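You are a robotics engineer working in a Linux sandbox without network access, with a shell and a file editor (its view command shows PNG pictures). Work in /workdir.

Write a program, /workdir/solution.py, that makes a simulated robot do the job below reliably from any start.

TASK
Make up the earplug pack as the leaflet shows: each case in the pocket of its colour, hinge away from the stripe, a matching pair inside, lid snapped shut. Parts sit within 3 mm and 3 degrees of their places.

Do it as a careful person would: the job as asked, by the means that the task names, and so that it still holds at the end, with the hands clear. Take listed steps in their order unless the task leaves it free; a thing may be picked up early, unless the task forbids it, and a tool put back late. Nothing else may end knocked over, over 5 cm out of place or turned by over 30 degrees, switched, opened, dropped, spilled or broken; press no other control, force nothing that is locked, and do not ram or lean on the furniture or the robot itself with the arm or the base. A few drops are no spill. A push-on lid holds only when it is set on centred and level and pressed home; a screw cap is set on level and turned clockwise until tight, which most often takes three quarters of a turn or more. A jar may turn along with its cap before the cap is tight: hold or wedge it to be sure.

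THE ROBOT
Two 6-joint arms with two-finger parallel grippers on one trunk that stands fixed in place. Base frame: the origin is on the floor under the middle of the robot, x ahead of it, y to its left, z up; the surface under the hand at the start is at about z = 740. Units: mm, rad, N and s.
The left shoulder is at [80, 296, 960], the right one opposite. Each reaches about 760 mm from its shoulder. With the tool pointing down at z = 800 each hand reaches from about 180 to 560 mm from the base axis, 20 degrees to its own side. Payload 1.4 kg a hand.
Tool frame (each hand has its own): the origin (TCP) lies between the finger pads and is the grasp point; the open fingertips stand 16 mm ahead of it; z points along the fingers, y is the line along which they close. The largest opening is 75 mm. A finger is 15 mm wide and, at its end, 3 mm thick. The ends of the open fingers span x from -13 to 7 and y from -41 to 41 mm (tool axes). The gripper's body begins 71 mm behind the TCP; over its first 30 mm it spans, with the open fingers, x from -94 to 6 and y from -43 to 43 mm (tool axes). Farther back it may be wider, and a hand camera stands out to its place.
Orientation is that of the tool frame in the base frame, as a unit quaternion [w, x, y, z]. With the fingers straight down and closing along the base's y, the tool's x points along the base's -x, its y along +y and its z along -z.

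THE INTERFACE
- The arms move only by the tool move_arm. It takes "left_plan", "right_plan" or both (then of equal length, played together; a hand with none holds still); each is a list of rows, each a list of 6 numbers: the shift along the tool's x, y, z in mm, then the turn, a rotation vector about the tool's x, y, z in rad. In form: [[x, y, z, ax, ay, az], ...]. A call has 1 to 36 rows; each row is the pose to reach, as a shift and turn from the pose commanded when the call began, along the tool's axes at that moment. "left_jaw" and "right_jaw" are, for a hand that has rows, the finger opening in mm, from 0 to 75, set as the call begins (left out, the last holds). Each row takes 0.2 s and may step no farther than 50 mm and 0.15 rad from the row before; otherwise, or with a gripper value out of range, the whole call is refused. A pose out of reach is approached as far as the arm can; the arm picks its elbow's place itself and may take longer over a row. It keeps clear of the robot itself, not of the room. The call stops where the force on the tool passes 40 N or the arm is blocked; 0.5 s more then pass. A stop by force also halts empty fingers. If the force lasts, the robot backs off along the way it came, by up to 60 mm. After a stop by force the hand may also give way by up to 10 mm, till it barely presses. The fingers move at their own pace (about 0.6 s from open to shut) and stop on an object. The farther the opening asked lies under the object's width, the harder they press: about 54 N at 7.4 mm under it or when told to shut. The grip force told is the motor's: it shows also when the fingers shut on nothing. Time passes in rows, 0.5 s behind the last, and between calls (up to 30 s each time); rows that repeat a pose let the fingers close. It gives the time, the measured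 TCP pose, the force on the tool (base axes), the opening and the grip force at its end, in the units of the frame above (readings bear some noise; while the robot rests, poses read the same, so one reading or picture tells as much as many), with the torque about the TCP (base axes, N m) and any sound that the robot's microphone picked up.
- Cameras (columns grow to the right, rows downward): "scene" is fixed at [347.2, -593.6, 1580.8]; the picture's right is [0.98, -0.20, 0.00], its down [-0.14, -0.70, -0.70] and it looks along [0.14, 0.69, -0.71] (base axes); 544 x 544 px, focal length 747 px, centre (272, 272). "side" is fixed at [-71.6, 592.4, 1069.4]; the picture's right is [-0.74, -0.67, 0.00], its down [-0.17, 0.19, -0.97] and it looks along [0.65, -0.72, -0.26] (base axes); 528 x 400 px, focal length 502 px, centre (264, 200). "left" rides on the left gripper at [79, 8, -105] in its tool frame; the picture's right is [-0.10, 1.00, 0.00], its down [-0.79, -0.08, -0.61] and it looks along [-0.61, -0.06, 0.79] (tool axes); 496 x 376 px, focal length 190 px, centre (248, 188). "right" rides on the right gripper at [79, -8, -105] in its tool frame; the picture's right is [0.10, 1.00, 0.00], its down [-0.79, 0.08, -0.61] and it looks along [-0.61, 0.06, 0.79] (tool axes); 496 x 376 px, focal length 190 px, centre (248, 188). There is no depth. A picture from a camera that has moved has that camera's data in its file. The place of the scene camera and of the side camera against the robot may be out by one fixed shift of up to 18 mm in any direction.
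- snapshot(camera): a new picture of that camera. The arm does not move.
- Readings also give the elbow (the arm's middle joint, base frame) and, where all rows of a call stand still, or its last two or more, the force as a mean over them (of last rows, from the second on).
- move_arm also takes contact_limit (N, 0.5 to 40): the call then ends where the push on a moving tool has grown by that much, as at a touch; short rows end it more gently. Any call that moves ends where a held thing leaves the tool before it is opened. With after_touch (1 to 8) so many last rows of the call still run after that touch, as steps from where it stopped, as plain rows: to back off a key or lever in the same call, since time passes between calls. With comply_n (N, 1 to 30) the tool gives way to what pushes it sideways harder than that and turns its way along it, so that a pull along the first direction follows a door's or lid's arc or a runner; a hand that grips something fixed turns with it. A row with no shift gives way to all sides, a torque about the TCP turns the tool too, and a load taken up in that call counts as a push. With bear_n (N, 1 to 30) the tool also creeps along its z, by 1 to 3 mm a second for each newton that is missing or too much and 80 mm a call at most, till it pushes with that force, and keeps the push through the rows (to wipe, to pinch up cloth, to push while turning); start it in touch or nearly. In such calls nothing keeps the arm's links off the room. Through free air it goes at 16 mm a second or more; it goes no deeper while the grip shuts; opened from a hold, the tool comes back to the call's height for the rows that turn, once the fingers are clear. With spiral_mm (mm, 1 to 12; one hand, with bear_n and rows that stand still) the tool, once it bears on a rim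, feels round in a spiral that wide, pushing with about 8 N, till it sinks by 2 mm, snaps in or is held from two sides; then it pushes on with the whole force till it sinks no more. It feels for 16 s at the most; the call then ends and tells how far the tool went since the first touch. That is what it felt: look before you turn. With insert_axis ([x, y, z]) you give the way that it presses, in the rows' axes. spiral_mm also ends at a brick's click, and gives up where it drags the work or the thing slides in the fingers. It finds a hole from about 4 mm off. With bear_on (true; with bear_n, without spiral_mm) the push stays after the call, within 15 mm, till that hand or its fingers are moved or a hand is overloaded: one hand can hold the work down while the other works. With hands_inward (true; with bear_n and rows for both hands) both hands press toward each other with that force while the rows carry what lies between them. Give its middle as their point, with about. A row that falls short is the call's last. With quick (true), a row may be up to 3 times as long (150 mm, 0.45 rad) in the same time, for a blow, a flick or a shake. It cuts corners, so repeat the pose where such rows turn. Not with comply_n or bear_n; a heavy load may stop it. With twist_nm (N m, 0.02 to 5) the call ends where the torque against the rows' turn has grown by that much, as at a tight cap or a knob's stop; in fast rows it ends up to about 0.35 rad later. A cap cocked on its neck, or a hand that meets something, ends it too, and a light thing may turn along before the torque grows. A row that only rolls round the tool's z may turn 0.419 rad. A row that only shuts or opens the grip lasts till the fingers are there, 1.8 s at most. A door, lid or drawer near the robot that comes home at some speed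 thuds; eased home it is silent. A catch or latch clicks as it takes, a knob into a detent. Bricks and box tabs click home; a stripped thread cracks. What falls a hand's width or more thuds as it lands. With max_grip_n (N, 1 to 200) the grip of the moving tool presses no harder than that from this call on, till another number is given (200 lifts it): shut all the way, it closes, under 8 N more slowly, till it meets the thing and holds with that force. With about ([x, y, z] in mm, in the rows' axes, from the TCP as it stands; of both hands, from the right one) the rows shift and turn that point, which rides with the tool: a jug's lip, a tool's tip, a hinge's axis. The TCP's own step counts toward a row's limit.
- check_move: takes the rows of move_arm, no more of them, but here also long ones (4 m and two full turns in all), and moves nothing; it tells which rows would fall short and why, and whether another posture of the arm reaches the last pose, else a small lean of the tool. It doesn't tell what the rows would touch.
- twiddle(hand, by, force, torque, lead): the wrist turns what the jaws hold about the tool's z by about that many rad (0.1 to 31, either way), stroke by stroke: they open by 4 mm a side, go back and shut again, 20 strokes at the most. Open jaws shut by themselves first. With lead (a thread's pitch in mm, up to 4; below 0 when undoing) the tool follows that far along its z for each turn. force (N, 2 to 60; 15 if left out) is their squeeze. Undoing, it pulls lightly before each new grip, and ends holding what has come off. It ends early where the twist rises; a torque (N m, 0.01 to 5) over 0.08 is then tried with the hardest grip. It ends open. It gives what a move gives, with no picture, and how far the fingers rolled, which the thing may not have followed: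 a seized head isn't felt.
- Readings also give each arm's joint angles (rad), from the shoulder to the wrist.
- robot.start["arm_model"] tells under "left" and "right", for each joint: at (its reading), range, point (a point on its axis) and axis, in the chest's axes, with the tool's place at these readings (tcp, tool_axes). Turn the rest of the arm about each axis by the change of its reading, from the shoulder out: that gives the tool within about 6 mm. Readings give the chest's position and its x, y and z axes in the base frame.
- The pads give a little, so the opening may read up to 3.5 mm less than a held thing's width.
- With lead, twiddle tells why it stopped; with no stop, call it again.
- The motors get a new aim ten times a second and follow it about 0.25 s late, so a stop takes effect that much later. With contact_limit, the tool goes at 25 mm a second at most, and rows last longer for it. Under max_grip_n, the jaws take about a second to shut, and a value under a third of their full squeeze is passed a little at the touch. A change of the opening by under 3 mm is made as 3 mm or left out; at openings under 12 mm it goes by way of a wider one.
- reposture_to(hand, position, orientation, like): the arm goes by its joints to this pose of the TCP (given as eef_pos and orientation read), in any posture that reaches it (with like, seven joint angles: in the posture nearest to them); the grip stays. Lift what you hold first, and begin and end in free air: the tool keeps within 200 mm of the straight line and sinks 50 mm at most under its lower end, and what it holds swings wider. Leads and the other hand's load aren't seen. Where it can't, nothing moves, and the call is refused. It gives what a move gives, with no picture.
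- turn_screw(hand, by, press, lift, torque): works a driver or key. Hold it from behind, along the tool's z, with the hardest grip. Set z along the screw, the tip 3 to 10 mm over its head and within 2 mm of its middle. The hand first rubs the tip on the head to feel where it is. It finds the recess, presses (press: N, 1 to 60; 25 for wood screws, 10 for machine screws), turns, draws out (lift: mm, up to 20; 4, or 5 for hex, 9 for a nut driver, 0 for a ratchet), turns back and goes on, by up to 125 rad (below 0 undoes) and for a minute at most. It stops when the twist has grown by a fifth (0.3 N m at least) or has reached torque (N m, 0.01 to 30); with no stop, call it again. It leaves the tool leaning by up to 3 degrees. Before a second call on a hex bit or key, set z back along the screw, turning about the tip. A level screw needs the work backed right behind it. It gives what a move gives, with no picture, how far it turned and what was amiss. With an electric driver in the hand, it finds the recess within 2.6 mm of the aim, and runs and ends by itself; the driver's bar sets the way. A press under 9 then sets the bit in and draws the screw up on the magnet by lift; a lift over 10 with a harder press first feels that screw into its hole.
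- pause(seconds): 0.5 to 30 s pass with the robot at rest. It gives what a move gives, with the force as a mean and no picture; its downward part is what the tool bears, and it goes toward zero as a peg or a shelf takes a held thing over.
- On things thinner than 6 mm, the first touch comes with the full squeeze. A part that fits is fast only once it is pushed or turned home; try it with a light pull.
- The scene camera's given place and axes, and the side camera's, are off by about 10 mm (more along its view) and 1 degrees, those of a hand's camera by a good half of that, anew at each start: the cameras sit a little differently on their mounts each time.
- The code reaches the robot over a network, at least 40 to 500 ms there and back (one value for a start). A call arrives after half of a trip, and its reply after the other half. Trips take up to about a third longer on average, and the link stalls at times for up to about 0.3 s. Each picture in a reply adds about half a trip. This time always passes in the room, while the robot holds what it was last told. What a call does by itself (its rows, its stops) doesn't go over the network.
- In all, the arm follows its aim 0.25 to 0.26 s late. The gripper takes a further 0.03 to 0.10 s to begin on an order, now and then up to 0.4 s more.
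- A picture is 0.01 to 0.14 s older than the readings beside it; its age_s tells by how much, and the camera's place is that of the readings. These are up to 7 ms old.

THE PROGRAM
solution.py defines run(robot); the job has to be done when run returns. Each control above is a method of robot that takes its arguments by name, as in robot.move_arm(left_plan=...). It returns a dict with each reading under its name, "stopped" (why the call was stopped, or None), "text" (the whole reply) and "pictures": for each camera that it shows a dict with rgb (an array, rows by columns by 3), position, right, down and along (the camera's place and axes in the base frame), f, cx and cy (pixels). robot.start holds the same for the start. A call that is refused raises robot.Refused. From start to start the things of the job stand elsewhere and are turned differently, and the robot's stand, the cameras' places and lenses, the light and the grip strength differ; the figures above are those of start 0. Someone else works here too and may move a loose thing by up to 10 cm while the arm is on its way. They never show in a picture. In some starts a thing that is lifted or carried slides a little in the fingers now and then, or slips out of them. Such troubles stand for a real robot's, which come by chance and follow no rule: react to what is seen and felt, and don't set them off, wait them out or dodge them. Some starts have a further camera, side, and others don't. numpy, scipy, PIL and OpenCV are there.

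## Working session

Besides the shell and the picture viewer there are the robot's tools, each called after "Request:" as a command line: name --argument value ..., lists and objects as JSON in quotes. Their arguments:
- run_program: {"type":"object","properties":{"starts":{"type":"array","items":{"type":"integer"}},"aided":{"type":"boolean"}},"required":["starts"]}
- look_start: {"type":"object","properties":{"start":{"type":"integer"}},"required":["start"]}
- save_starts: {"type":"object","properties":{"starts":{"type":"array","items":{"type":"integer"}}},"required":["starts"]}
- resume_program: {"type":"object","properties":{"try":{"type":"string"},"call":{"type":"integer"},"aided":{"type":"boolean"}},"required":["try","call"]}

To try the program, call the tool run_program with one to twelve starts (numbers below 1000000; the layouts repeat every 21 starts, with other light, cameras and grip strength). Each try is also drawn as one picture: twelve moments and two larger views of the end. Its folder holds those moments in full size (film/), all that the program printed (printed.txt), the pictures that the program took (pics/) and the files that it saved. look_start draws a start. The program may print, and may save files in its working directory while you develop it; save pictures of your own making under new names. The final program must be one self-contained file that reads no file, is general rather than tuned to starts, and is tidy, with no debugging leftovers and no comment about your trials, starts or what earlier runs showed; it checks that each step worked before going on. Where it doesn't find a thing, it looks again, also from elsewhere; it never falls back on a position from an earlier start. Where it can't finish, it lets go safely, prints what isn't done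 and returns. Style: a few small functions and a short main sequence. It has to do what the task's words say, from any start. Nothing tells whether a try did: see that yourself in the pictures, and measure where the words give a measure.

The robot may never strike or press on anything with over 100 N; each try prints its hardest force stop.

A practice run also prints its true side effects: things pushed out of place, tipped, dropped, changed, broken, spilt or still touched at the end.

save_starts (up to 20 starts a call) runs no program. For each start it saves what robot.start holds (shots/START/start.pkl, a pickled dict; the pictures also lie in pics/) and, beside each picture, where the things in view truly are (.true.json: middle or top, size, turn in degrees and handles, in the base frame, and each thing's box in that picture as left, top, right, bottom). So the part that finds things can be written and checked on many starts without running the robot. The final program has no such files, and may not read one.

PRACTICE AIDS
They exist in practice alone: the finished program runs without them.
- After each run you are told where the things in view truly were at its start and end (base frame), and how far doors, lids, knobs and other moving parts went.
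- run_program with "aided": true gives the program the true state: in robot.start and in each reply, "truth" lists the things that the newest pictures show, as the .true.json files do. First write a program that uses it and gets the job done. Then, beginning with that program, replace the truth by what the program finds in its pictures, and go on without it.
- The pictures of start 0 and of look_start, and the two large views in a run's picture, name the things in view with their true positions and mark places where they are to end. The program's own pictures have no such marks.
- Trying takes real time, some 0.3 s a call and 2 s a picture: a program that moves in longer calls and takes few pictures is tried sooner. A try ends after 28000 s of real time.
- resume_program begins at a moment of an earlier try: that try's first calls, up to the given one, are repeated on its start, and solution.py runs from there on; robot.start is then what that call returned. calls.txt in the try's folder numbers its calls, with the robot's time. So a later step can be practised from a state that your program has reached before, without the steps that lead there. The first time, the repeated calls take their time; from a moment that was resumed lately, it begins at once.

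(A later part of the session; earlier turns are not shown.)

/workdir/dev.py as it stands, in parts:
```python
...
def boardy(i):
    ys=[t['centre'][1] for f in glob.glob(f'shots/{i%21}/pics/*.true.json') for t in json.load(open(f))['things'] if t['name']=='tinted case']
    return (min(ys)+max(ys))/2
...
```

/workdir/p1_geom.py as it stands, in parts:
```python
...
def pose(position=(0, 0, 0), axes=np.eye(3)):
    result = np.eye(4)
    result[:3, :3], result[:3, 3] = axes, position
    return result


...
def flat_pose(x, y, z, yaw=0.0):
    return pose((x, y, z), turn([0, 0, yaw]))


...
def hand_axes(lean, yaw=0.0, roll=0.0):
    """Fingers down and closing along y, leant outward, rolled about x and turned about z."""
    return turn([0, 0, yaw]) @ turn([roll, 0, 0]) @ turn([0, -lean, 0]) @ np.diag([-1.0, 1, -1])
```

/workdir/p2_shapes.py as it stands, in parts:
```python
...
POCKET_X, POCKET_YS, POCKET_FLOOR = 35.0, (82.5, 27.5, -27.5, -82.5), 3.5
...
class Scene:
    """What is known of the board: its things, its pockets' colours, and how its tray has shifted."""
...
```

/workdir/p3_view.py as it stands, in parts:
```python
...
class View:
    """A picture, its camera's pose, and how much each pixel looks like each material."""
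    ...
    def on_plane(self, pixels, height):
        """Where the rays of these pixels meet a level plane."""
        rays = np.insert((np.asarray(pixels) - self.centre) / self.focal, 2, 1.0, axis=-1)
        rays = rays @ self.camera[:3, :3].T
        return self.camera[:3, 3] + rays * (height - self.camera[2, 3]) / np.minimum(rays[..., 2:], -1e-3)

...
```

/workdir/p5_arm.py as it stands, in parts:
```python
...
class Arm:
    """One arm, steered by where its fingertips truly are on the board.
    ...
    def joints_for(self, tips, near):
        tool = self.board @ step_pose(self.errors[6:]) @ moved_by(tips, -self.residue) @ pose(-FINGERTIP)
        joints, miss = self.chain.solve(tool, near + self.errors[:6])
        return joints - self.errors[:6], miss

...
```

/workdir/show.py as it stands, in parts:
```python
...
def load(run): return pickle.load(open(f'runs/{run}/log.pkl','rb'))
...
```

View /workdir/v/a.png

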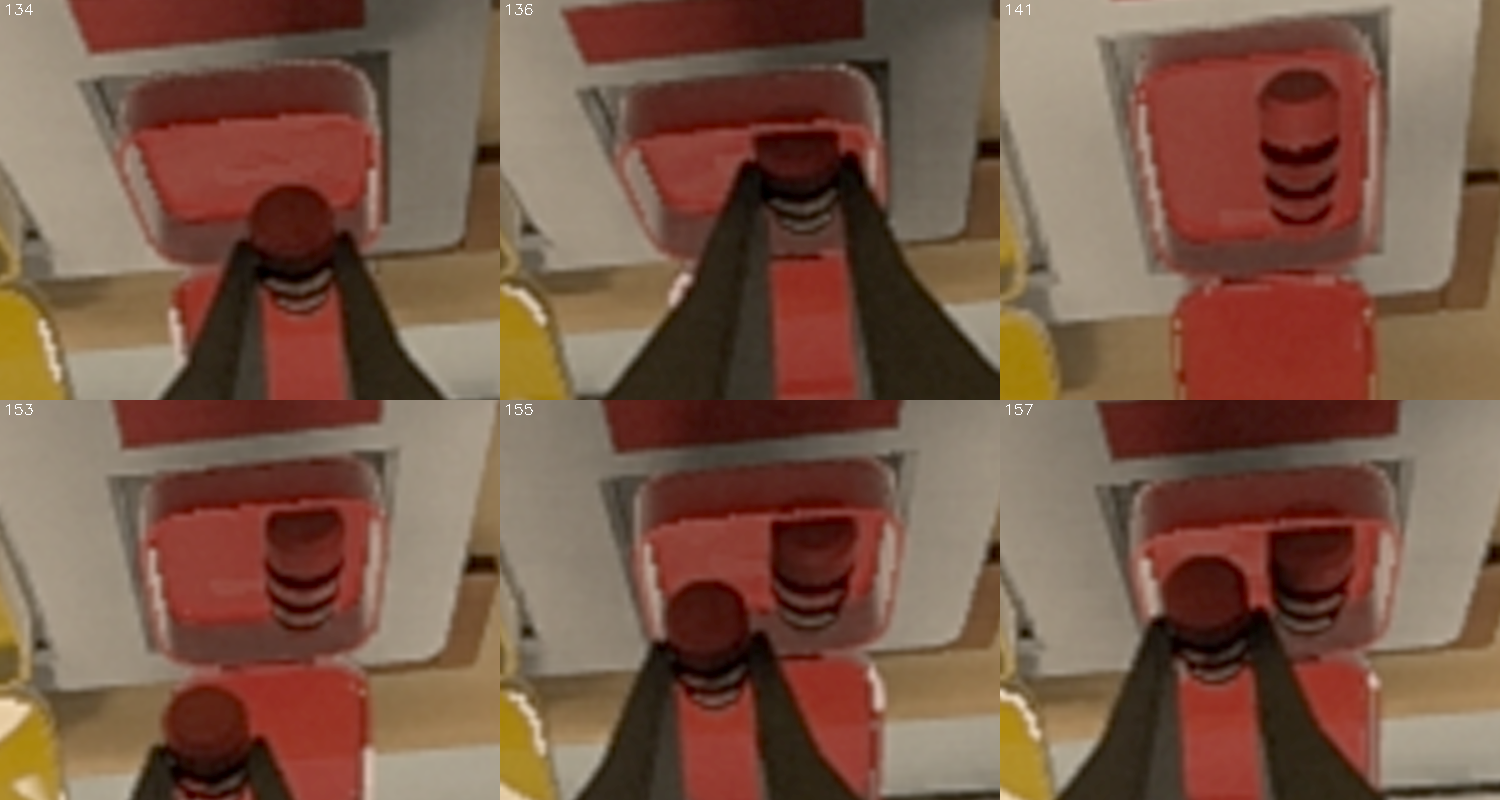

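View /workdir/start0/pics/000_scene.png

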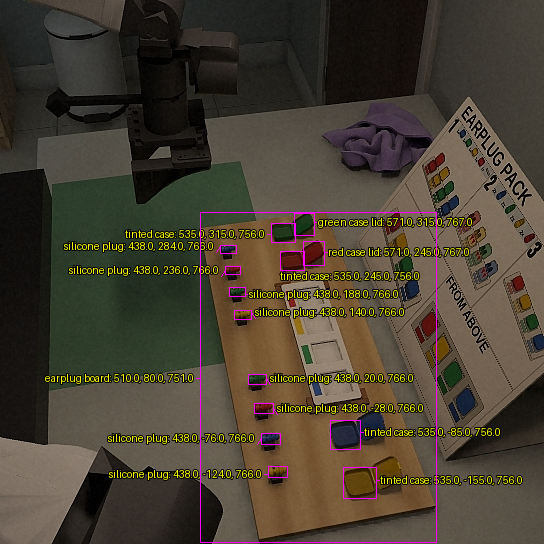

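```bash
cd /workdir && awk '/^ 30[2-9] /,/^ 363 /' runs/017_start7/log.txt | cut -c1-170 | grep -v "^ *[0-9]* [lr] " | head -90
```

```text
 303 look (-76.8,60.3,43.3|r-0.3 p25.1 y4.5) jump[-0.3 -0.1 -0. ] sh 0.91 chi 1.0 tray[0.8 0.9]
       yellow plug (-71.8,60.0,14.5|r0.0 p0.0 y0.6) d[ 0.1  0.3 -0. ] lid 147 sh 0.91 ov 0.66 TRUE [-72.  60.  15.] t0 y0
 305 look (-78.2,59.7,13.8|r0.0 p24.9 y0.7) jump[0.6 0.3 0.8] sh 0.84 chi 1.3 tray[0.8 0.9]
       yellow plug (-71.3,59.8,14.5|r0.0 p0.0 y-0.1) d[ 0.5 -0.2 -0. ] lid 147 sh 0.79 ov 0.54 TRUE [-72.  60.  15.] t0 y0
       spot yellow plug (-82.1,59.5,14.5|r0.0 p-0.0 y17.6) 0.44
PUT left yellow plug (-6.6,0.0,2.3|r0.0 p-24.9 y-0.0)
 309 look (-40.9,36.9,41.1|r0.2 p25.0 y-0.1) jump[-0.3 -0.  -0.8] sh 0.90 chi 0.8 tray[0.8 0.8]
       yellow plug (-33.9,36.9,42.1|r0.2 p-0.0 y-0.2) d[0.  0.  0.3] lid 147 sh 0.75 ov 0.52 TRUE [-35.  37.  42.] t0 y-1
 311 look (30.4,32.2,41.6|r-0.5 p25.6 y-0.1) jump[-0.5 -0.  -1.1] sh 0.96 chi 1.4 tray[0.7 0.8]
 313 look (30.5,33.3,20.7|r-0.4 p25.8 y-0.2) jump[0.1 0.2 0.4] sh 0.93 chi 0.4 tray[0.6 0.9]
 315 look (32.1,34.6,20.8|r-0.0 p26.2 y0.0) jump[-0.4  0.  -0.4] sh 0.92 chi 0.8 tray[0.6 0.9]
 317 look (30.2,35.6,14.7|r0.3 p25.6 y0.0) jump[ 0.1 -0.   0.3] sh 0.93 chi 0.4 tray[0.7 0.9]
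 319 look (30.2,35.5,14.8|r0.3 p25.7 y0.0) jump[0.5 0.8 0. ] sh 0.93 chi 1.1 tray[0.7 0.9]
TROUBLE in put the yellow plug doesn't go down into its place
PUT left yellow plug (-6.6,0.0,2.3|r0.0 p-24.9 y-0.0)
 322 look (-38.7,168.0,42.4|r-0.1 p26.7 y-0.2) jump[ 0.3 -1.8  0.8] sh 0.88 chi 1.5 tray[0.6 0.8]
       yellow plug (-31.8,167.9,43.8|r-0.1 p-1.7 y-0.2) d[-0.  -0.   0.4] lid 147 sh 0.95 ov 0.59 TRUE [-33. 168.  44.] t2 y-1
 324 look (-41.2,168.5,12.4|r-0.3 p26.3 y-0.1) jump[-0.3  0.7 -0.3] sh 0.81 chi 0.4 tray[0.6 0.8]
       yellow plug (-34.3,168.5,13.5|r-0.2 p-1.3 y-0.4) d[0.  0.1 0.2] lid 147 sh 0.90 ov 0.53 TRUE [-35. 169.  14.] t1 y0
 326 look (-45.2,169.5,4.3|r0.1 p25.2 y-0.1) jump[ 0.5  0.7 -0.3] sh 0.79 chi 1.1 tray[0.6 0.8]
       yellow plug (-38.2,169.5,5.2|r0.1 p-0.1 y-0.3) d[0.  0.1 0.2] lid 147 sh 0.80 ov 0.46 TRUE [-39. 170.   6.] t0 y0
TROUBLE in fill_case the yellow plug doesn't go down into its place
FILL_CASE yellow
PICK left yellow plug (-5.5,0.0,-1.3|r0.0 p25.0 y-0.0)
 331 look (-44.5,169.4,40.4|r0.1 p25.0 y-0.1) jump[ 0.1 -0.6  0.8] sh 0.90 chi 0.9 tray[0.7 0.7]
       yellow plug (-39.0,169.7,5.7|r0.0 p0.0 y-0.7) d[-1.  -0.3 -0. ] lid 147 sh 0.83 ov 0.74 TRUE [-39. 170.   6.] t0 y0
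 333 look (-46.8,169.3,1.9|r-0.0 p24.6 y-0.6) jump[-0.1  0.  -0.5] sh 0.78 chi 0.6 tray[0.6 0.7]
       yellow plug (-37.3,169.4,5.7|r0.0 p0.0 y2.1) d[ 1.7 -0.3 -0. ] lid 147 sh 0.58 ov 0.20 TRUE [-39. 170.   6.] t0 y0
TROUBLE in pick the yellow plug isn't where it was
TROUBLE in fill_case the yellow plug isn't where it was
FILL_CASE yellow
SEARCH yellow plug
 336 look (-36.0,210.6,100.3|r-0.0 p12.1 y-0.1) jump[-0.7  0.3 -0.7] sh 0.96 chi 1.1 tray[0.6 0.7]
       spot yellow plug (-39.0,169.6,5.7|r-0.0 p0.0 y-0.3) 0.77
PICK left yellow plug (-5.5,0.0,-1.3|r0.0 p25.0 y-0.0)
 338 look (-46.4,171.6,41.6|r-0.2 p24.7 y-0.2) jump[0.2 0.7 0.1] sh 0.90 chi 1.2 tray[0.3 0.6]
       yellow plug (-39.0,169.6,5.7|r0.0 p0.0 y-1.9) d[ 0.1  0.  -0. ] lid 147 sh 0.76 ov 0.77 TRUE [-39. 170.   6.] t0 y0
 340 look (-45.7,168.7,3.4|r-0.0 p24.8 y-2.1) jump[ 0.7 -0.2  1. ] sh 0.77 chi 1.1 tray[0.4 0.7]
       yellow plug (-38.6,169.2,5.7|r0.0 p0.0 y1.5) d[ 0.4 -0.4 -0. ] lid 147 sh 0.61 ov 0.27 TRUE [-39. 170.   6.] t0 y0
       spot yellow plug (-42.5,169.0,5.7|r0.0 p-0.0 y-1.4) 0.26
TROUBLE in pick the yellow plug isn't where it was
TROUBLE in fill_case the yellow plug isn't where it was
FILL_CASE yellow
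SEARCH yellow plug
 343 look (-34.3,208.9,99.8|r-0.0 p12.1 y0.2) jump[-0.2 -0.4 -0.8] sh 0.95 chi 0.8 tray[0.5 0.7]
       spot yellow plug (-39.1,169.5,5.7|r-0.0 p0.0 y-0.2) 0.78
PICK left yellow plug (-5.5,0.0,-1.3|r0.0 p25.0 y-0.0)
 345 look (-45.6,169.9,40.6|r0.0 p24.6 y-0.1) jump[0.2 0.3 0.6] sh 0.90 chi 0.7 tray[0.3 0.6]
       yellow plug (-39.0,169.5,5.7|r0.0 p0.0 y-1.3) d[ 0.  0. -0.] lid 147 sh 0.80 ov 0.75 TRUE [-39. 170.   6.] t0 y0
 347 look (-46.0,170.0,3.6|r0.1 p24.8 y-1.3) jump[-0.2 -0.6  0. ] sh 0.79 chi 0.7 tray[0.4 0.7]
       yellow plug (-40.1,169.3,5.7|r0.0 p0.0 y-0.2) d[-1.1 -0.2  0. ] lid 147 sh 0.45 ov 0.31 TRUE [-39. 170.   6.] t0 y0
       spot yellow plug (-46.3,167.3,5.7|r0.0 p-0.0 y136.9) 0.30
       spot yellow plug (-10.7,113.5,5.7|r-0.0 p0.0 y81.3) 0.12
TROUBLE in pick the yellow plug isn't where it was
TROUBLE in fill_case the yellow plug isn't where it was
FILL_CASE yellow
SEARCH yellow plug
 350 look (-35.8,211.1,100.7|r-0.1 p12.0 y0.2) jump[-0.6  0.2 -0.7] sh 0.96 chi 0.9 tray[0.5 0.7]
       spot yellow plug (-39.2,169.5,5.7|r-0.0 p0.0 y-0.7) 0.79
PICK left yellow plug (-5.5,0.0,-1.3|r0.0 p25.0 y-0.0)
 352 look (-45.7,170.9,42.6|r-0.1 p24.8 y-0.6) jump[0.8 0.7 0.3] sh 0.90 chi 1.0 tray[0.3 0.7]
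       yellow plug (-39.0,169.7,5.7|r0.0 p0.0 y-0.9) d[ 0.2  0.3 -0. ] lid 147 sh 0.77 ov 0.73 TRUE [-39. 170.   6.] t0 y0
 354 look (-45.3,170.0,5.3|r0.2 p25.1 y-0.9) jump[-0.5 -0.4  0. ] sh 0.79 chi 0.7 tray[0.4 0.7]
       yellow plug (-38.8,169.4,5.7|r0.0 p0.0 y-0.1) d[ 0.2 -0.4 -0. ] lid 147 sh 0.55 ov 0.36 TRUE [-39. 170.   6.] t0 y0
       spot yellow plug (-44.4,169.3,5.7|r-0.0 p0.0 y-176.1) 0.34
TROUBLE in pick the yellow plug isn't where it was
TROUBLE in fill_case the yellow plug isn't where it was
FILL_CASE green
PICK left green plug (-5.5,0.0,-1.3|r0.0 p30.0 y-0.0)
 357 look (-79.2,105.6,42.4|r-0.0 p29.8 y1.3) jump[-0.1 -0.3 -0.1] sh 0.89 chi 0.7 tray[0.5 0.7]
       green plug (-71.5,108.0,14.5|r0.0 p-0.0 y-0.1) d[0.6 0.1 0. ] lid 147 sh 0.94 ov 0.65 TRUE [-72. 108.  15.] t0 y0
 359 look (-81.1,109.4,11.1|r0.4 p29.2 y-0.0) jump[-0.2 -0.   0.2] sh 0.77 chi 0.8 tray[0.5 0.8]
       green plug (-71.0,107.8,14.5|r0.0 p0.0 y0.9) d[ 0.4 -0.2  0. ] lid 147 sh 1.00 ov 0.55 TRUE [-72. 108.  15.] t0 y0
       spot green plug (-60.5,279.9,5.7|r0.0 p-0.0 y-32.5) 0.31
       spot green plug (-56.2,105.7,5.7|r0.0 p-0.0 y-3.1) 0.67
TROUBLE in pick the green plug has moved
TROUBLE in fill_case the green plug has moved
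FILL_CASE green
PICK left green plug (-5.5,0.0,-1.3|r0.0 p30.0 y-0.0)
 362 look (-60.9,104.7,43.4|r-0.2 p30.3 y-3.2) jump[-0.3 -0.2 -0.4] sh 0.86 chi 0.8 tray[0.6 0.7]
       green plug (-63.1,107.1,5.7|r0.0 p-0.0 y-4.2) d[-6.8  1.3 -0. ] lid 147 sh 0.71 ov 0.70 TRUE [-72. 108.  15.] t0 y0
TROUBLE in pick the green plug has moved
TROUBLE in fill_case the green plug has moved
FILL_CASE green
PICK left green plug (-5.5,0.0,-1.3|r0.0 p30.0 y-0.0)
```

```bash
cd /workdir && awk '/^CHECKPOINT 4/,0' runs/017_start7/log.txt | cut -c1-190 | head -110
```

```text
CHECKPOINT 431
SHUT_CASE blue
 432 l 8r (-77.2,202.3,42.7|r0.0 p34.9 y1.8) dq[  0 -95 -28 123   0   0] miss[0 1 0 4 0 0] w21.1 F[1 0 0] 
 433 l 13r (-166.5,296.8,176.2|r0.1 p9.5 y0.2) dq[-292 -218 -433 1073 -146 -281] miss[ 5 -5 -5  2 -1  3] w21.1 F[-1 -1  0] 
SHUT_LID right blue case
 434 r 24r (86.7,-105.7,57.6|r44.8 p16.2 y0.5) dq[ 327 1060 -925 -472 -649  669] miss[-1  4  7  5 -7 -2] w0.7 F[-2 -1  0] 
 435 look (86.9,-106.1,56.7|r44.6 p16.3 y0.6) jump[ 0.2 -0.4 -0.9] sh 0.95 chi 1.3 tray[0.9 0.5]
 436 r 10r (82.8,-107.4,10.8|r44.7 p14.8 y-0.5) dq[ -1  82  25 -92 -10   0] miss[ 1  2 -4 -1 -5  0] w0.7 F[-2  0  0] 
 437 look (82.6,-106.3,11.1|r44.7 p14.9 y-0.3) jump[-0.1  1.1  0.2] sh 0.92 chi 1.3 tray[0.7 0.5]
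 438 r 31r (32.5,-83.5,25.1|r45.3 p15.6 y-0.1) dq[  62 -236  433 -243   25   71] miss[ 1 -4  5 13 -1 -9] w0.7 F[-2  0  0] 
 439 look (34.0,-85.2,25.0|r45.3 p15.5 y-0.4) jump[ 1.5 -1.7 -0.1] sh 0.88 chi 2.3 tray[0.7 0.4]
 440 r 10r (33.9,-86.1,25.1|r45.3 p15.5 y-0.4) dq[0 0 0 0 0 0] miss[ 2  0  0 -2  2  2] w0.7 F[0 0 1] 
 441 look (33.6,-85.4,25.1|r45.3 p15.6 y-0.2) jump[-0.3  0.7  0.1] sh 0.88 chi 1.4 tray[0.4 0.5]
 442 r 10r (33.7,-84.9,24.5|r45.5 p16.0 y0.1) dq[0 0 0 0 0 0] miss[ 0  0 -7 14  3 -2] w0.7 F[ 1 -1  0] {'heard': 'click'}
 443 look (33.3,-85.2,24.3|r45.6 p15.9 y0.0) jump[-0.5 -0.2 -0.3] sh 0.89 chi 0.7 tray[0.2 0.5]
 444 r 6r (33.0,-83.8,42.9|r45.8 p16.3 y0.5) dq[  0 -39  -5  44   0   0] miss[-2  3 -5  8  2  0] w0.7 F[3 0 0] 
IS_SEATED blue case
 445 r 21r (13.9,-35.6,64.9|r0.6 p20.8 y-0.1) dq[ 358  157 -634  747  842   20] miss[  2   8  21 -11   1  -1] w13.9 F[-4 -2  0] 
 446 look (13.3,-34.5,65.4|r0.7 p20.8 y-0.1) jump[-0.6  1.1  0.5] sh 0.95 chi 1.1 tray[0.2 0.6]
 447 r 9r (9.1,-129.0,51.0|r-0.2 p11.3 y-0.2) dq[-176  -73  173   21 -103 -160] miss[  4 -12   7  -7   2  -1] w13.9 F[6 2 0] 
 448 look (9.4,-128.7,50.7|r-0.1 p11.4 y-0.4) jump[ 0.3  0.3 -0.3] sh 0.95 chi 1.5 tray[0.1 0.7]
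       blue case (34.1,-81.1,4.1|r-0.0 p-1.0 y-0.4) d[-0.8  0.9  0.6] lid 0 sh 0.91 ov 0.79 TRUE [ 34.  -81.    3.8] t0 y0
SHUT_CASE red
 449 r 18r (-165.8,-377.3,180.8|r-0.0 p10.7 y3.1) dq[-569 -951  948   16 -111 -619] miss[ -4  16 -10   6   2  -3] w13.9 F[-2  1  0] 
SHUT_LID left red case
 450 l 21r (85.7,106.4,59.6|r-44.7 p21.4 y-1.2) dq[ 141  970 -791 -526 -693  471] miss[-2 12 -2  8 -6  0] w0.0 F[0 1 1] 
 451 look (85.1,107.2,56.9|r-44.5 p21.1 y-0.9) jump[-0.6  0.8 -2.7] sh 0.96 chi 2.7 tray[-0.2  0.7]
 452 l 10r (85.5,106.5,18.7|r-45.0 p20.8 y-0.8) dq[ -1  89  15 -91 -10   2] miss[ 0 10  8 -7 -1  0] w0.0 F[4 1 1] 
 453 look (85.8,106.1,19.3|r-44.9 p21.0 y-1.0) jump[ 0.2 -0.4  0.6] sh 0.95 chi 2.0 tray[-0.2  0.6]
 454 l 6r (84.8,106.8,14.9|r-44.6 p20.5 y-0.5) dq[ 0 14  0  0  2  0] miss[ 0  7  0  0 -3  0] w0.0 F[-1  0  0] 
 455 look (85.1,106.9,15.1|r-44.6 p20.5 y-0.5) jump[0.3 0.1 0.2] sh 0.94 chi 2.0 tray[-0.1  0.7]
 456 l 6r (83.9,106.0,14.3|r-44.7 p20.3 y-0.5) dq[ 0  7  0  0 -4  0] miss[-1  6 -2  0 -1  0] w0.0 F[2 0 1] 
 457 look (84.2,106.4,14.3|r-44.7 p20.3 y-0.4) jump[ 0.3  0.4 -0. ] sh 0.96 chi 1.6 tray[-0.   0.7]
 458 l 31r (31.0,83.6,24.3|r-45.3 p19.9 y-0.2) dq[  50 -234  439 -239   20   59] miss[ -1 -11  16  -2   3  -5] w0.0 F[ 3  0 -1] 
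 459 look (32.0,84.3,24.8|r-45.3 p20.0 y-0.1) jump[1.  0.7 0.5] sh 0.89 chi 2.1 tray[-0.   0.7]
 460 l 10r (32.0,84.4,24.8|r-45.3 p20.1 y-0.3) dq[0 0 0 0 0 0] miss[0 0 0 0 0 2] w0.0 F[1 0 2] 
 461 look (31.8,84.5,24.4|r-45.3 p20.1 y-0.3) jump[-0.2  0.  -0.3] sh 0.89 chi 1.5 tray[-0.4  0.5]
 462 l 10r (31.6,84.2,23.9|r-45.4 p20.4 y-0.6) dq[0 0 0 0 0 0] miss[ 0  0 -5  9  2  0] w0.0 F[0 1 0] {'heard': 'click'}
 463 look (31.2,84.3,23.5|r-45.3 p20.4 y-0.6) jump[-0.4  0.1 -0.4] sh 0.88 chi 1.3 tray[-0.5  0.5]
 464 l 6r (33.1,84.0,39.3|r-45.3 p20.5 y-0.7) dq[  0 -41  -5  46   0   0] miss[  0 -11   9   4   0   0] w0.0 F[4 1 0] 
IS_SEATED red case
 465 l 21r (8.4,129.9,52.6|r0.3 p11.5 y0.1) dq[ 178   57 -462  763  737 -171] miss[ 2 -3 -3 -3 -2  1] w13.9 F[ 3 -1  1] 
 466 look (7.9,128.1,53.9|r-0.0 p11.6 y-0.1) jump[-0.5 -1.8  1.3] sh 0.96 chi 2.0 tray[-0.5  0.4]
 467 l 9r (12.1,35.5,54.6|r-0.4 p20.2 y-0.0) dq[ 184    6   -8 -117   96  168] miss[-1 -8 13  1  4 -1] w13.9 F[-1  1  0] 
 468 look (11.0,34.5,54.4|r-0.3 p20.1 y-0.2) jump[-1.1 -1.  -0.2] sh 0.96 chi 2.7 tray[-0.8  0. ]
       red case (33.6,81.6,4.4|r-0.0 p-1.6 y-0.1) d[-1.1 -1.2  0.9] lid 0 sh 0.86 ov 0.83 TRUE [33.  81.   3.8] t0 y0
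SHUT_CASE yellow
SHUT_LID left yellow case
 469 l 20r (81.1,51.3,54.7|r-45.0 p19.9 y0.2) dq[-313  108   57 -434 -792   60] miss[-1  5 -6  1 -2 -3] w0.0 F[-2  1  0] 
 470 look (81.3,52.3,54.1|r-44.8 p19.7 y0.4) jump[ 0.1  1.  -0.5] sh 0.97 chi 1.3 tray[-0.6  0. ]
 471 l 10r (84.4,51.3,16.9|r-45.1 p21.0 y-0.9) dq[  0  87   8 -97  -5  -2] miss[ 0  7  5 -1  1  4] w0.0 F[-5  0  1] 
 472 look (84.7,51.2,16.7|r-45.0 p21.0 y-0.8) jump[ 0.2 -0.1 -0.2] sh 0.95 chi 1.1 tray[-0.6  0.1]
 473 l 6r (79.8,50.7,10.4|r-44.9 p19.0 y0.6) dq[0 8 0 6 0 2] miss[-2 -1 -2 -5  0 -2] w0.0 F[ 3  0 -1] 
 474 look (80.2,51.9,9.9|r-44.9 p19.0 y0.7) jump[ 0.4  1.2 -0.5] sh 0.94 chi 1.4 tray[-0.5  0.1]
 475 l 31r (30.4,28.6,23.6|r-45.3 p20.3 y-0.0) dq[  62 -229  416 -236   34   63] miss[ 0 -9  8 11  2 -7] w0.0 F[0 0 0] 
 476 look (30.9,29.2,24.0|r-45.4 p20.4 y-0.0) jump[0.5 0.6 0.4] sh 0.91 chi 1.6 tray[-0.5  0.1]
 477 l 10r (31.1,29.3,24.0|r-45.4 p20.6 y-0.2) dq[0 0 0 0 0 0] miss[0 0 0 1 0 2] w0.0 F[0 1 0] 
 478 look (30.7,29.1,23.8|r-45.4 p20.5 y-0.2) jump[-0.4 -0.1 -0.2] sh 0.92 chi 1.0 tray[-0.6 -0. ]
 479 l 10r (30.7,29.5,23.1|r-45.4 p20.7 y-0.5) dq[0 0 0 0 0 0] miss[ 1 -1 -2  4  2  3] w0.0 F[-2  0  0] {'heard': 'click'}
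 480 look (30.4,29.1,23.0|r-45.4 p20.7 y-0.6) jump[-0.3 -0.5 -0.1] sh 0.90 chi 0.5 tray[-0.5 -0.1]
 481 l 6r (30.6,28.7,41.6|r-45.5 p20.7 y-0.6) dq[  0 -43  -4  47   0   0] miss[ 0 -3  3  0  2  0] w0.0 F[ 3 -1  0] 
IS_SEATED yellow case
 482 l 21r (10.2,73.4,54.8|r0.0 p11.9 y0.1) dq[ 167  171 -686  957  694 -194] miss[ 2 -2  3 -3  1  0] w13.9 F[-6  3 -1] 
 483 look (10.0,72.7,55.8|r-0.2 p12.0 y0.0) jump[-0.1 -0.6  0.9] sh 0.95 chi 1.4 tray[-0.5 -0.1]
 484 l 10r (8.6,-17.7,50.8|r0.3 p27.4 y-0.2) dq[ 202 -115  257 -364  185  155] miss[ -1 -12   9  -8   3   2] w13.9 F[ 4 -3  0] 
 485 look (7.8,-18.8,50.1|r0.2 p27.3 y-0.4) jump[-0.8 -1.1 -0.7] sh 0.94 chi 2.1 tray[-0.7 -0.1]
       yellow case (33.6,26.7,4.6|r0.5 p-1.5 y0.7) d[-0.9 -0.5  1.1] lid -0 sh 0.84 ov 0.78 TRUE [34.  27.   3.8] t0 y1
SHUT_CASE green
SHUT_LID left green case
 486 l 20r (81.9,-4.1,53.5|r-45.0 p20.2 y-0.1) dq[-331  149  -54 -336 -842   76] miss[-1  2 -6  8 -2 -1] w0.0 F[-5  0  0] 
 487 look (81.6,-3.3,52.8|r-44.8 p20.1 y0.1) jump[-0.3  0.8 -0.7] sh 0.97 chi 1.5 tray[-0.7 -0.3]
 488 l 10r (83.0,-4.1,12.5|r-45.0 p20.5 y-0.4) dq[  0  84   4 -88  -6  -1] miss[ 0 -1  4  1 -1  2] w0.0 F[-4  1  0] 
 489 look (83.7,-4.4,13.4|r-45.0 p20.8 y-0.7) jump[ 0.7 -0.3  0.9] sh 0.95 chi 1.2 tray[-0.7 -0.2]
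 490 l 31r (26.2,-24.0,19.0|r-44.6 p19.2 y0.7) dq[  69 -226  418 -221   40   69] miss[  1 -10  -1  -1  -4   0] w0.0 F[-2  0  0] 
 491 look (26.5,-23.4,19.1|r-44.7 p19.1 y0.8) jump[0.3 0.6 0.1] sh 0.90 chi 0.5 tray[-0.6 -0.1]
 492 l 10r (22.6,-20.7,10.6|r-43.8 p18.1 y1.4) dq[0 0 0 0 0 0] miss[  0 -10  -4  -9  -7  10] w0.0 F[ 0  0 -1] 
 493 look (23.1,-20.7,10.7|r-43.7 p18.2 y1.3) jump[ 0.5 -0.1  0.1] sh 0.87 chi 1.1 tray[-0.6 -0.2]
 494 l 10r (23.2,-20.6,10.1|r-44.2 p18.9 y0.7) dq[0 0 0 0 0 0] miss[  2   0 -10  19   7   2] w0.0 F[-2  0  0] 
 495 look (23.0,-20.6,10.0|r-44.2 p18.8 y0.7) jump[-0.2 -0.1 -0.1] sh 0.85 chi 0.4 tray[-0.6 -0.2]
 496 l 10r (22.3,-22.2,10.5|r-45.1 p19.2 y-0.0) dq[0 0 0 0 0 0] miss[ 1 -2 -5 16 16  0] w0.0 F[-4  3  0] 
 497 look (22.9,-20.9,10.1|r-45.0 p19.1 y0.1) jump[ 0.6  1.3 -0.4] sh 0.85 chi 1.7 tray[-0.6 -0.2]
 498 l 10r (23.2,-22.0,9.7|r-46.6 p20.2 y-1.5) dq[0 0 0 0 0 0] miss[ 6 -9 -7 35 32  3] w0.0 F[0 1 0] 
 499 look (23.1,-22.1,10.1|r-46.7 p20.1 y-1.5) jump[-0.1 -0.1  0.4] sh 0.84 chi 1.1 tray[-0.7 -0.4]
 500 l 10r (23.2,-23.2,10.5|r-48.9 p21.0 y-3.0) dq[0 0 0 0 0 0] miss[  8 -10  -9  42  40  -5] w0.0 F[ 2  1 -1] 
 501 look (23.2,-23.0,10.4|r-48.9 p20.9 y-2.9) jump[ 0.   0.2 -0.1] sh 0.84 chi 1.4 tray[-0.7 -0.5]
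 502 l 8r (24.0,-22.8,41.4|r-49.1 p20.5 y-2.4) dq[  0 -75   3  73   0   0] miss[ 2 -5  6 -1  3 -4] w0.0 F[2 0 0] 
IS_SEATED green case
 503 l 22r (11.1,16.8,53.6|r-0.1 p20.1 y-0.0) dq[ 200   71 -535  862  798 -190] miss[ 1 -4  3  4  1  1] w13.9 F[ 4 -2  1] 
 504 look (10.6,15.3,53.2|r-0.2 p20.1 y-0.2) jump[-0.5 -1.4 -0.5] sh 0.94 chi 1.3 tray[-0.8 -0.6]
 505 l 19r (-170.0,294.6,177.7|r-0.1 p9.6 y0.1) dq[-587 -926  942  123 -169 -559] miss[  1  11 -18   0   2  -1] w13.9 F[-3 -1 -1] 
 506 r 23r (10.8,-74.4,54.0|r-0.2 p19.8 y0.0) dq[ 686  915 -869 -170  203  713] miss[ 2 -8 12 -8 -1  3] w13.9 F[-6 -3 -1] 
 507 look (10.7,-75.3,54.5|r-0.3 p19.8 y-0.0) jump[-0.1 -0.8  0.5] sh 0.93 chi 1.0 tray[-0.7 -0.4]
       green case (36.0,-27.9,0.9|r-0.1 p1.0 y-0.1) d[ 1.8  0.3 -2.6] lid -0 sh 0.50 ov 0.54 TRUE [ 34.  -28.    3.8] t0 y0
 508 r 19r (-165.7,-379.4,180.8|r0.1 p10.0 y3.0) dq[-686 -907  872  167 -203 -711] miss[ 2  1  5 -7  1  1] w13.9 F[0 1 0] 
```

```bash
cd /workdir && for s in 0 4 8; do echo == $s; awk '/^SHUT_CASE/,0' runs/017_start$s/log.txt | grep -v " look " | awk '/^SHUT_LID/{print;next} /31r|3[0-9]r /{print prev; print; next} /click|TROUBLE in shut|lid /{print} {prev=$0}' | cut -c1-170 | head -48; done
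```

```text
== 0
SHUT_LID right blue case
 419 r 10r (84.5,-106.6,13.0|r45.0 p20.2 y-0.2) dq[  1  87  -7 -84  -2  -3] miss[ 1  5 -7  5 -2 -3] w0.0 F[4 0 0] 
 421 r 31r (27.2,-84.5,20.2|r44.7 p19.1 y-0.8) dq[  69 -239  446 -238   38   63] miss[-1 -5 -5 -2 -4 -2] w0.0 F[ 3  1 -1] 
       blue case (36.2,-81.6,1.7|r-0.2 p0.5 y0.0) d[ 0.8  0.3 -1.8] lid -0 sh 0.47 ov 0.69 TRUE [ 34.  -82.    3.8] t0 y-2
SHUT_LID left red case
 443 l 6r (84.1,106.9,12.5|r-44.5 p15.5 y-0.7) dq[ 0  9  0  0 -3 -2] miss[ 0  2  0  0 -1  3] w0.0 F[-2 -1  0] 
 445 l 31r (28.5,85.5,22.3|r-45.2 p14.4 y0.3) dq[  40 -256  468 -246    5   58] miss[ 2 -8  2  0  3 -3] w0.0 F[ 3  1 -2] 
       red case (36.0,84.9,3.6|r-0.7 p0.1 y0.2) d[1.  1.5 0.1] lid -0 sh 0.06 ov 0.07 TRUE [32.  35.   7.8] t13 y-33
TROUBLE in shut_case the red case isn't shut
SHUT_LID left red case
 464 l 10r (83.3,107.3,14.2|r-44.9 p15.4 y-0.3) dq[  -1   74   34 -111   -4    1] miss[-1  3  5 -3 -2  1] w0.0 F[ 3  0 -1] 
 466 l 31r (25.5,86.2,20.1|r-44.9 p14.3 y0.9) dq[  42 -252  466 -247   10   56] miss[ 2 -6 -9  8 -3 -4] w0.0 F[-3 -1 -1] 
       red case (34.7,82.9,3.5|r0.0 p0.0 y-0.2) d[ 0.  -0.1 -0. ] lid 0 sh 0.02 ov 0.08 TRUE [26.  43.  12.8] t15 y-32
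TROUBLE in shut_case the red case isn't shut
SHUT_LID left yellow case
TROUBLE in shut_lid the left camera doesn't find the board
TROUBLE in shut_case the left camera doesn't find the board
SHUT_LID left yellow case
TROUBLE in shut_lid the left camera doesn't find the board
TROUBLE in shut_case the left camera doesn't find the board
SHUT_LID left green case
TROUBLE in shut_lid the left camera doesn't find the board
TROUBLE in shut_case the left camera doesn't find the board
SHUT_LID left green case
TROUBLE in shut_lid the left camera doesn't find the board
TROUBLE in shut_case the left camera doesn't find the board
== 4
SHUT_LID right blue case
 483 r 6r (82.3,-106.3,9.8|r45.7 p14.8 y-0.3) dq[ -5   0   0   0 -17   2] miss[ 0 -2  0  0 -1  1] w0.0 F[ 1 -1  0] 
 485 r 31r (29.3,-86.1,24.6|r44.8 p15.1 y-0.0) dq[  48 -266  474 -246   28   54] miss[ 3  0  1 -3 -2  5] w0.0 F[ 1 -1  0] 
 487 r 10r (29.6,-87.7,23.7|r44.9 p15.2 y-0.1) dq[0 0 0 0 0 0] miss[ 1  1 -7  7  0  0] w0.0 F[-1 -1  0] {'heard': 'click'}
       blue case (34.1,-81.2,3.9|r-0.3 p-1.3 y-0.5) d[-0.8  1.2  0.4] lid 0 sh 0.88 ov 0.75 TRUE [ 34.  -81.    3.8] t0 y0
SHUT_LID right green case
 496 r 10r (80.9,-51.2,11.7|r44.7 p15.0 y-0.3) dq[  -4   74   38 -105   -8    1] miss[ -2   6 -10   3  -5   1] w0.0 F[-6  0  1] 
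 498 r 31r (28.7,-28.1,24.2|r45.5 p15.0 y-0.3) dq[  55 -235  428 -236   20   67] miss[ 1 -6  4  5  8 -3] w0.0 F[4 0 0] 
 500 r 10r (29.1,-29.7,24.2|r45.7 p15.1 y-0.4) dq[0 0 0 0 0 0] miss[ 0  0 -3  5  4  0] w0.0 F[1 0 1] {'heard': 'click'}
       green case (34.3,-26.0,3.9|r0.1 p-1.1 y-0.3) d[-0.5  0.9  0.4] lid 0 sh 0.89 ov 0.73 TRUE [ 34.  -26.    3.8] t0 y0
SHUT_LID right yellow case
 509 r 10r (82.9,4.6,12.4|r44.9 p15.3 y-0.0) dq[ -4  77  23 -95  -8   0] miss[-2  0  2  1 -2  0] w0.0 F[-7 -2  2] 
 511 r 31r (27.9,24.6,23.1|r44.7 p14.5 y-0.6) dq[  63 -234  430 -235   32   72] miss[  2  -6   9 -15  -1   6] w0.0 F[ 3  0 -1] 
       yellow case (34.6,26.7,2.9|r0.2 p0.2 y0.3) d[ 0.4 -1.5 -0.6] lid -0 sh 0.48 ov 0.31 TRUE [34.  28.   3.8] t0 y0
TROUBLE in shut_case the yellow case isn't shut
SHUT_LID right yellow case
 532 r 6r (80.2,3.6,10.2|r45.8 p14.0 y-0.7) dq[ -5   0   0 -12 -15   5] miss[ 0  0  0 -9 -2 -1] w0.0 F[0 0 0] 
 534 r 31r (23.2,25.2,17.0|r44.6 p13.7 y-0.8) dq[  69 -242  430 -238   47   67] miss[ -1 -11  -6  -2  -2   3] w0.0 F[ 0  1 -2] 
       yellow case (34.4,27.1,3.0|r0.6 p1.0 y-0.2) d[ 0.2 -1.1 -0.5] lid -0 sh 0.49 ov 0.36 TRUE [34.  28.   3.8] t0 y-3
TROUBLE in shut_case the yellow case isn't shut
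SHUT_LID left red case
 556 l 6r (81.1,107.6,13.7|r-44.4 p15.2 y0.0) dq[ 0  7  0  0  4 -2] miss[ 0  7 -7  1 -2  0] w0.0 F[5 0 1] 
 558 l 31r (38.8,85.2,32.6|r-45.7 p18.4 y-2.0) dq[  67 -222  417 -238   28   73] miss[ 6  4 12 28 -1 -1] w0.0 F[ 2 -1  0] 
       red case (34.7,82.3,3.6|r0.1 p0.1 y-0.2) d[ 0.1 -0.2  0.1] lid -0 sh 0.15 ov 0.47 TRUE [15.  83.   8.8] t14 y30
== 8
SHUT_LID right blue case
 572 r 6r (82.4,-106.5,13.1|r44.2 p15.6 y0.4) dq[ 3  0  0  0 15 -4] miss[ 1  0  2 -2  3  3] w0.0 F[4 0 0] 
 574 r 31r (28.6,-84.4,21.8|r45.2 p14.8 y-0.6) dq[  64 -206  377 -217   18   79] miss[  1  -4  -9  17  -1 -10] w0.0 F[-2  0 -1] {'heard': 'click'}
       blue case (34.6,-81.3,3.7|r-0.5 p-1.9 y-0.6) d[-0.4  0.8  0.2] lid 0 sh 0.33 ov 0.55 TRUE [ 33.  -73.    6.8] t8 y1
SHUT_LID left red case
 600 l 6r (82.3,107.6,14.2|r-44.1 p14.5 y0.1) dq[ 3  0  0 11 16 -4] miss[  1   0   7 -12   2   1] w0.0 F[-4  0  1] 
 602 l 31r (26.8,85.4,18.3|r-44.9 p14.2 y0.5) dq[  45 -270  516 -300    5   66] miss[  0 -15   1   4  -1  -2] w0.0 F[-4  0 -1] 
       red case (35.5,83.8,0.5|r-0.9 p1.8 y-0.6) d[ 1.1 -0.  -3. ] lid -0 sh 0.53 ov 0.51 TRUE [34.  83.   3.8] t0 y-2
TROUBLE in shut_case the red case isn't shut
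SHUT_LID left red case
 621 l 10r (81.6,108.3,10.4|r-44.7 p15.1 y0.0) dq[  6  76  26 -97 -10  -4] miss[ 1  2 -8  6 -5  1] w0.0 F[-5 -1  1] 
 623 l 31r (24.8,84.4,19.5|r-45.0 p13.8 y1.0) dq[  52 -263  482 -258   15   64] miss[ -2 -10  -3   2   0  -6] w0.0 F[-1  1 -1] 
       red case (35.1,83.7,0.4|r0.2 p2.6 y-0.1) d[ 0.9  0.5 -3.1] lid -0 sh 0.65 ov 0.55 TRUE [33.  83.   3.8] t0 y0
TROUBLE in shut_case the red case isn't shut
SHUT_LID left yellow case
 644 l 6r (83.6,51.9,13.4|r-45.8 p15.1 y-0.1) dq[  0   0   0 -14 -14   7] miss[ 0  0  9 -4 -1 -2] w0.0 F[-11   1   1] 
 646 l 31r (32.2,28.8,24.1|r-45.4 p15.7 y-0.2) dq[  65 -264  489 -260   41   66] miss[  1 -11  13  14   2  -9] w0.0 F[3 0 0] 
 650 l 10r (30.5,28.2,22.5|r-45.5 p15.6 y-0.4) dq[0 0 0 0 0 0] miss[-1 -1 -3  2  0  2] w0.0 F[-2  1  1] {'heard': 'click'}
       yellow case (33.4,27.6,4.7|r0.7 p-1.7 y1.3) d[-0.9 -0.4  1.2] lid 0 sh 0.88 ov 0.71 TRUE [34.  27.   3.8] t0 y3
SHUT_LID left green case
 659 l 10r (80.9,-2.7,11.8|r-44.9 p19.7 y0.4) dq[  5  86  19 -92  -7  -4] miss[ 0  3 -3 -3 -2 -1] w0.0 F[-1  1  0] 
 661 l 31r (30.9,-24.9,23.1|r-45.4 p20.8 y-0.3) dq[  71 -212  382 -212   39   67] miss[ 3 -8  1 22  1 -4] w0.0 F[ 1 -1 -1] 
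 665 l 10r (32.0,-25.0,23.7|r-45.8 p20.8 y-0.5) dq[0 0 0 0 0 0] miss[ 2 -5  1  0  9  0] w0.0 F[ 4 -1  0] {'heard': 'click'}
       green case (33.6,-28.0,4.4|r0.0 p-2.3 y-0.2) d[-0.8 -1.   0.9] lid 0 sh 0.89 ov 0.74 TRUE [ 34.  -28.    3.8] t0 y0
```

```bash
cd /workdir && cat > t20.py <<'EOF'
from dev import *
exec(open('p5_arm.py').read())
class R: pass
for i in (0,3,4,1):
    s=pickle.load(open(f'shots/{i}/start.pkl','rb'))
    if i==0:
        print(np.array(s['arm_model']['left']['range']))
        v=View(s['pictures']['scene'])
        print(v.on_plane(np.array([[449,457],[345,238],[436,508],[259,538]]),740))
        for z in (850,900,950,1000): print(z,v.on_plane(np.array([[469,97]]),z))
    r=R();r.start=s;by=boardy(i);print('board y',by)
    for side in ('left','right'):
        a=Arm(r,side,Scene());a.board=flat_pose(510,by,751)
        for y in POCKET_YS[::a.sign][:3]:
            out=[]
            for lean in (0,8,15,22):
                ax=hand_axes(np.radians(lean),roll=-a.sign*np.radians(60))
                T=pose((81,y+3*a.sign,6),ax)@pose((0,-a.sign*37.9,0))
                q,m=a.joints_for(T,np.array([0,0.6,1.5,0.7,1.57,0]));out.append(f'{lean}: {q[2]:.2f} {q[3]:.2f} {q[4]:.2f} {q[5]:.2f} m{m:.0f}')
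            print(side,y,' | '.join(out))
EOF
python t20.py
```

```text
[[-2.58  3.02]
 [-1.54  2.06]
 [ 0.    0.  ]
 [ 0.03  3.05]
 [-1.54  1.54]
 [ 0.03  3.11]
 [-2.06  2.06]]
[[ 665.02 -152.89  740.  ]
 [ 643.2   265.83  740.  ]
 [ 624.85 -215.25  740.  ]
 [ 409.28 -210.14  740.  ]]
850 [[917.09 464.36 850.  ]]
900 [[878.1  391.98 900.  ]]
950 [[839.11 319.59 950.  ]]
1000 [[ 800.12  247.21 1000.  ]]
board y 80.0
left 82.5 0: 0.30 1.54 0.52 -0.01 m194 | 8: 0.30 1.08 0.54 0.21 m25 | 15: 1.00 0.45 0.57 0.39 m0 | 22: 1.31 0.08 0.63 0.55 m0
left 27.5 0: 0.30 1.37 0.53 0.17 m289 | 8: 0.59 0.73 0.57 0.39 m0 | 15: 1.07 0.28 0.62 0.55 m0 | 22: 1.34 -0.05 0.70 0.68 m0
left -27.5 0: 0.30 1.28 0.55 0.35 m313 | 8: 0.62 0.58 0.61 0.54 m0 | 15: 1.06 0.17 0.69 0.68 m0 | 22: 1.31 -0.13 0.77 0.79 m0
right -82.5 0: 0.30 1.54 0.58 0.50 m264 | 8: 0.50 0.54 0.66 0.66 m0 | 15: 0.98 0.13 0.75 0.78 m0 | 22: 1.23 -0.15 0.85 0.88 m0
right -27.5 0: 0.30 1.50 0.62 0.63 m239 | 8: 0.30 0.73 0.71 0.77 m8 | 15: 0.81 0.14 0.81 0.87 m0 | 22: 1.09 -0.13 0.92 0.95 m0
right 27.5 0: 0.30 1.54 0.67 0.74 m312 | 8: 0.70 0.54 0.77 0.86 m267 | 15: 0.37 0.32 0.88 0.95 m0 | 22: 0.86 -0.05 1.00 1.01 m0
board y 30.0
left 82.5 0: 0.30 1.54 0.53 0.16 m266 | 8: 0.59 0.75 0.56 0.37 m0 | 15: 1.07 0.29 0.62 0.53 m0 | 22: 1.34 -0.04 0.69 0.67 m0
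left 27.5 0: 0.30 1.26 0.55 0.33 m316 | 8: 0.63 0.59 0.61 0.53 m0 | 15: 1.06 0.18 0.68 0.67 m0 | 22: 1.31 -0.12 0.77 0.78 m0
left -27.5 0: 0.30 1.54 0.58 0.50 m320 | 8: 0.50 0.54 0.66 0.66 m0 | 15: 0.98 0.12 0.75 0.78 m0 | 22: 1.24 -0.15 0.85 0.88 m0
right -82.5 0: 0.30 1.52 0.55 0.35 m301 | 8: 0.62 0.58 0.61 0.54 m0 | 15: 1.06 0.17 0.68 0.68 m0 | 22: 1.31 -0.13 0.77 0.79 m0
right -27.5 0: 0.30 1.38 0.59 0.51 m121 | 8: 0.47 0.54 0.66 0.67 m0 | 15: 0.97 0.12 0.75 0.79 m0 | 22: 1.22 -0.15 0.85 0.88 m0
right 27.5 0: 0.30 1.36 0.63 0.64 m391 | 8: 0.47 0.47 0.72 0.78 m133 | 15: 0.79 0.15 0.82 0.88 m0 | 22: 1.08 -0.12 0.93 0.96 m0
board y -70.0
left 82.5 0: 0.30 1.51 0.58 0.47 m192 | 8: 0.54 0.54 0.65 0.64 m0 | 15: 1.00 0.13 0.73 0.76 m0 | 22: 1.25 -0.15 0.83 0.86 m0
left 27.5 0: 0.30 1.52 0.61 0.61 m261 | 8: 0.70 0.50 0.70 0.75 m169 | 15: 0.85 0.13 0.80 0.86 m0 | 22: 1.12 -0.13 0.91 0.94 m0
left -27.5 0: 0.30 1.54 0.66 0.73 m395 | 8: 0.70 0.55 0.76 0.85 m258 | 15: 0.51 0.25 0.87 0.94 m0 | 22: 0.91 -0.07 0.98 1.00 m0
right -82.5 0: 0.30 1.54 0.52 0.02 m87 | 8: 0.39 0.97 0.54 0.24 m0 | 15: 1.02 0.42 0.58 0.42 m0 | 22: 1.32 0.05 0.64 0.58 m0
right -27.5 0: 0.30 1.54 0.53 0.21 m232 | 8: 0.61 0.70 0.57 0.42 m0 | 15: 1.07 0.25 0.63 0.57 m0 | 22: 1.34 -0.07 0.71 0.71 m0
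right 27.5 0: 0.30 1.54 0.56 0.39 m296 | 8: 0.61 0.56 0.62 0.57 m0 | 15: 1.05 0.16 0.70 0.70 m0 | 22: 1.30 -0.13 0.79 0.81 m0
board y -20.0
left 82.5 0: 0.30 1.48 0.55 0.32 m299 | 8: 0.63 0.60 0.60 0.52 m0 | 15: 1.06 0.18 0.67 0.66 m0 | 22: 1.32 -0.12 0.76 0.78 m0
left 27.5 0: 0.30 1.50 0.58 0.48 m194 | 8: 0.52 0.54 0.65 0.65 m0 | 15: 0.99 0.13 0.74 0.77 m0 | 22: 1.24 -0.15 0.84 0.87 m0
left -27.5 0: 0.30 1.52 0.62 0.62 m253 | 8: 0.30 0.63 0.71 0.77 m12 | 15: 0.83 0.14 0.81 0.87 m0 | 22: 1.11 -0.13 0.92 0.94 m0
right -82.5 0: 0.30 1.54 0.53 0.20 m266 | 8: 0.61 0.71 0.57 0.40 m0 | 15: 1.07 0.27 0.63 0.56 m0 | 22: 1.34 -0.06 0.70 0.69 m0
right -27.5 0: 0.30 1.46 0.55 0.37 m308 | 8: 0.62 0.57 0.62 0.55 m0 | 15: 1.05 0.16 0.69 0.69 m0 | 22: 1.31 -0.13 0.78 0.80 m0
right 27.5 0: 0.30 1.41 0.59 0.52 m347 | 8: 0.44 0.55 0.67 0.68 m0 | 15: 0.96 0.12 0.76 0.80 m0 | 22: 1.22 -0.15 0.86 0.89 m0
```

```bash
cd /workdir && python - <<'EOF'
import pickle
L=pickle.load(open('runs/017_start7/log.pkl','rb'))
d=[d for d in L if d.get('look')==439][0]
for u in d['truth']: print(u)
EOF
cat runs/017_start7/printed.txt | head -30; ls e*.py
```

```text
{'name': 'tinted case', 'centre': [546.0, 113.0, 760.0], 'size': [35.0, 35.0, 10.0], 'yaw': -91.0, 'tilt': 0, 'foot_top_z': [755.0, 766.0]}
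{'name': 'silicone plug', 'centre': [453.0, 29.0, 757.0], 'size': [11.0, 24.0, 11.0], 'yaw': -91.0, 'tilt': 0, 'foot_top_z': [751.0, 762.0]}
{'name': 'silicone plug', 'centre': [546.0, 119.0, 763.0], 'size': [11.0, 24.0, 11.0], 'yaw': -88.0, 'tilt': 0, 'foot_top_z': [757.0, 768.0]}
{'name': 'tinted case', 'centre': [545.0, 58.0, 760.0], 'size': [35.0, 35.0, 10.0], 'yaw': -90.0, 'tilt': 0, 'foot_top_z': [755.0, 766.0]}
{'name': 'silicone plug', 'centre': [471.0, 199.0, 757.0], 'size': [11.0, 24.0, 11.0], 'yaw': -90.0, 'tilt': 0, 'foot_top_z': [751.0, 762.0]}
{'name': 'silicone plug', 'centre': [438.0, -174.0, 766.0], 'size': [11.0, 24.0, 11.0], 'yaw': -90.0, 'tilt': 0, 'foot_top_z': [760.0, 771.0]}
{'name': 'tinted case', 'centre': [543.0, 4.0, 762.0], 'size': [35.0, 35.0, 10.0], 'yaw': -94.0, 'tilt': 6, 'foot_top_z': [755.0, 769.0]}
{'name': 'silicone plug', 'centre': [478.0, 6.0, 757.0], 'size': [11.0, 24.0, 11.0], 'yaw': 52.0, 'tilt': 0, 'foot_top_z': [751.0, 762.0]}
{'name': 'silicone plug', 'centre': [438.0, -30.0, 766.0], 'size': [11.0, 24.0, 11.0], 'yaw': -90.0, 'tilt': 0, 'foot_top_z': [760.0, 771.0]}
{'name': 'tinted case', 'centre': [544.0, -51.0, 760.0], 'size': [35.0, 35.0, 10.0], 'yaw': -90.0, 'tilt': 0, 'foot_top_z': [755.0, 765.0]}
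{'name': 'silicone plug', 'centre': [438.0, -126.0, 766.0], 'size': [11.0, 24.0, 11.0], 'yaw': -90.0, 'tilt': 0, 'foot_top_z': [760.0, 771.0]}
{'name': 'silicone plug', 'centre': [438.0, 234.0, 766.0], 'size': [11.0, 24.0, 11.0], 'yaw': -90.0, 'tilt': 0, 'foot_top_z': [760.0, 771.0]}
{'name': 'blue case lid', 'centre': [544.0, -51.0, 771.0], 'handles': [[525.0, -51.0, 768.0]], 'moves': 'turns', 'axis': [0.0, 1.0, 0.0], 'pivot': [562.0, -51.0, 765.0], 'now': 1.9, 'shut_open': [0.0, 170.0]}
{'name': 'green case lid', 'centre': [580.0, 2.0, 769.0], 'handles': [[595.0, 1.0, 780.0]], 'moves': 'turns', 'axis': [0.07, 1.0, 0.0], 'pivot': [561.0, 3.0, 765.0], 'now': 148.5, 'shut_open': [0.0, 170.0]}
{'name': 'pack tray', 'centre': [540.0, 30.0, 755.0], 'size': [228.0, 66.0, 8.0], 'yaw': -90.0, 'tilt': 0, 'foot_top_z': [751.0, 759.0]}
{'name': 'earplug board', 'centre': [510.0, 30.0, 751.0], 'size': [560.0, 220.0, 22.0], 'yaw': -90.0, 'tilt': 0, 'foot_top_z': [740.0, 762.0]}
Not done: the red plug doesn't go down into its place.
Not done: the yellow plug isn't where it was.
Not done: the green plug has moved.
Not done: the blue plug has moved.
e1.py
e2.py
e3.py
e4.py
e5.py
e6.py
e7.py
e8.py
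e9.py
```

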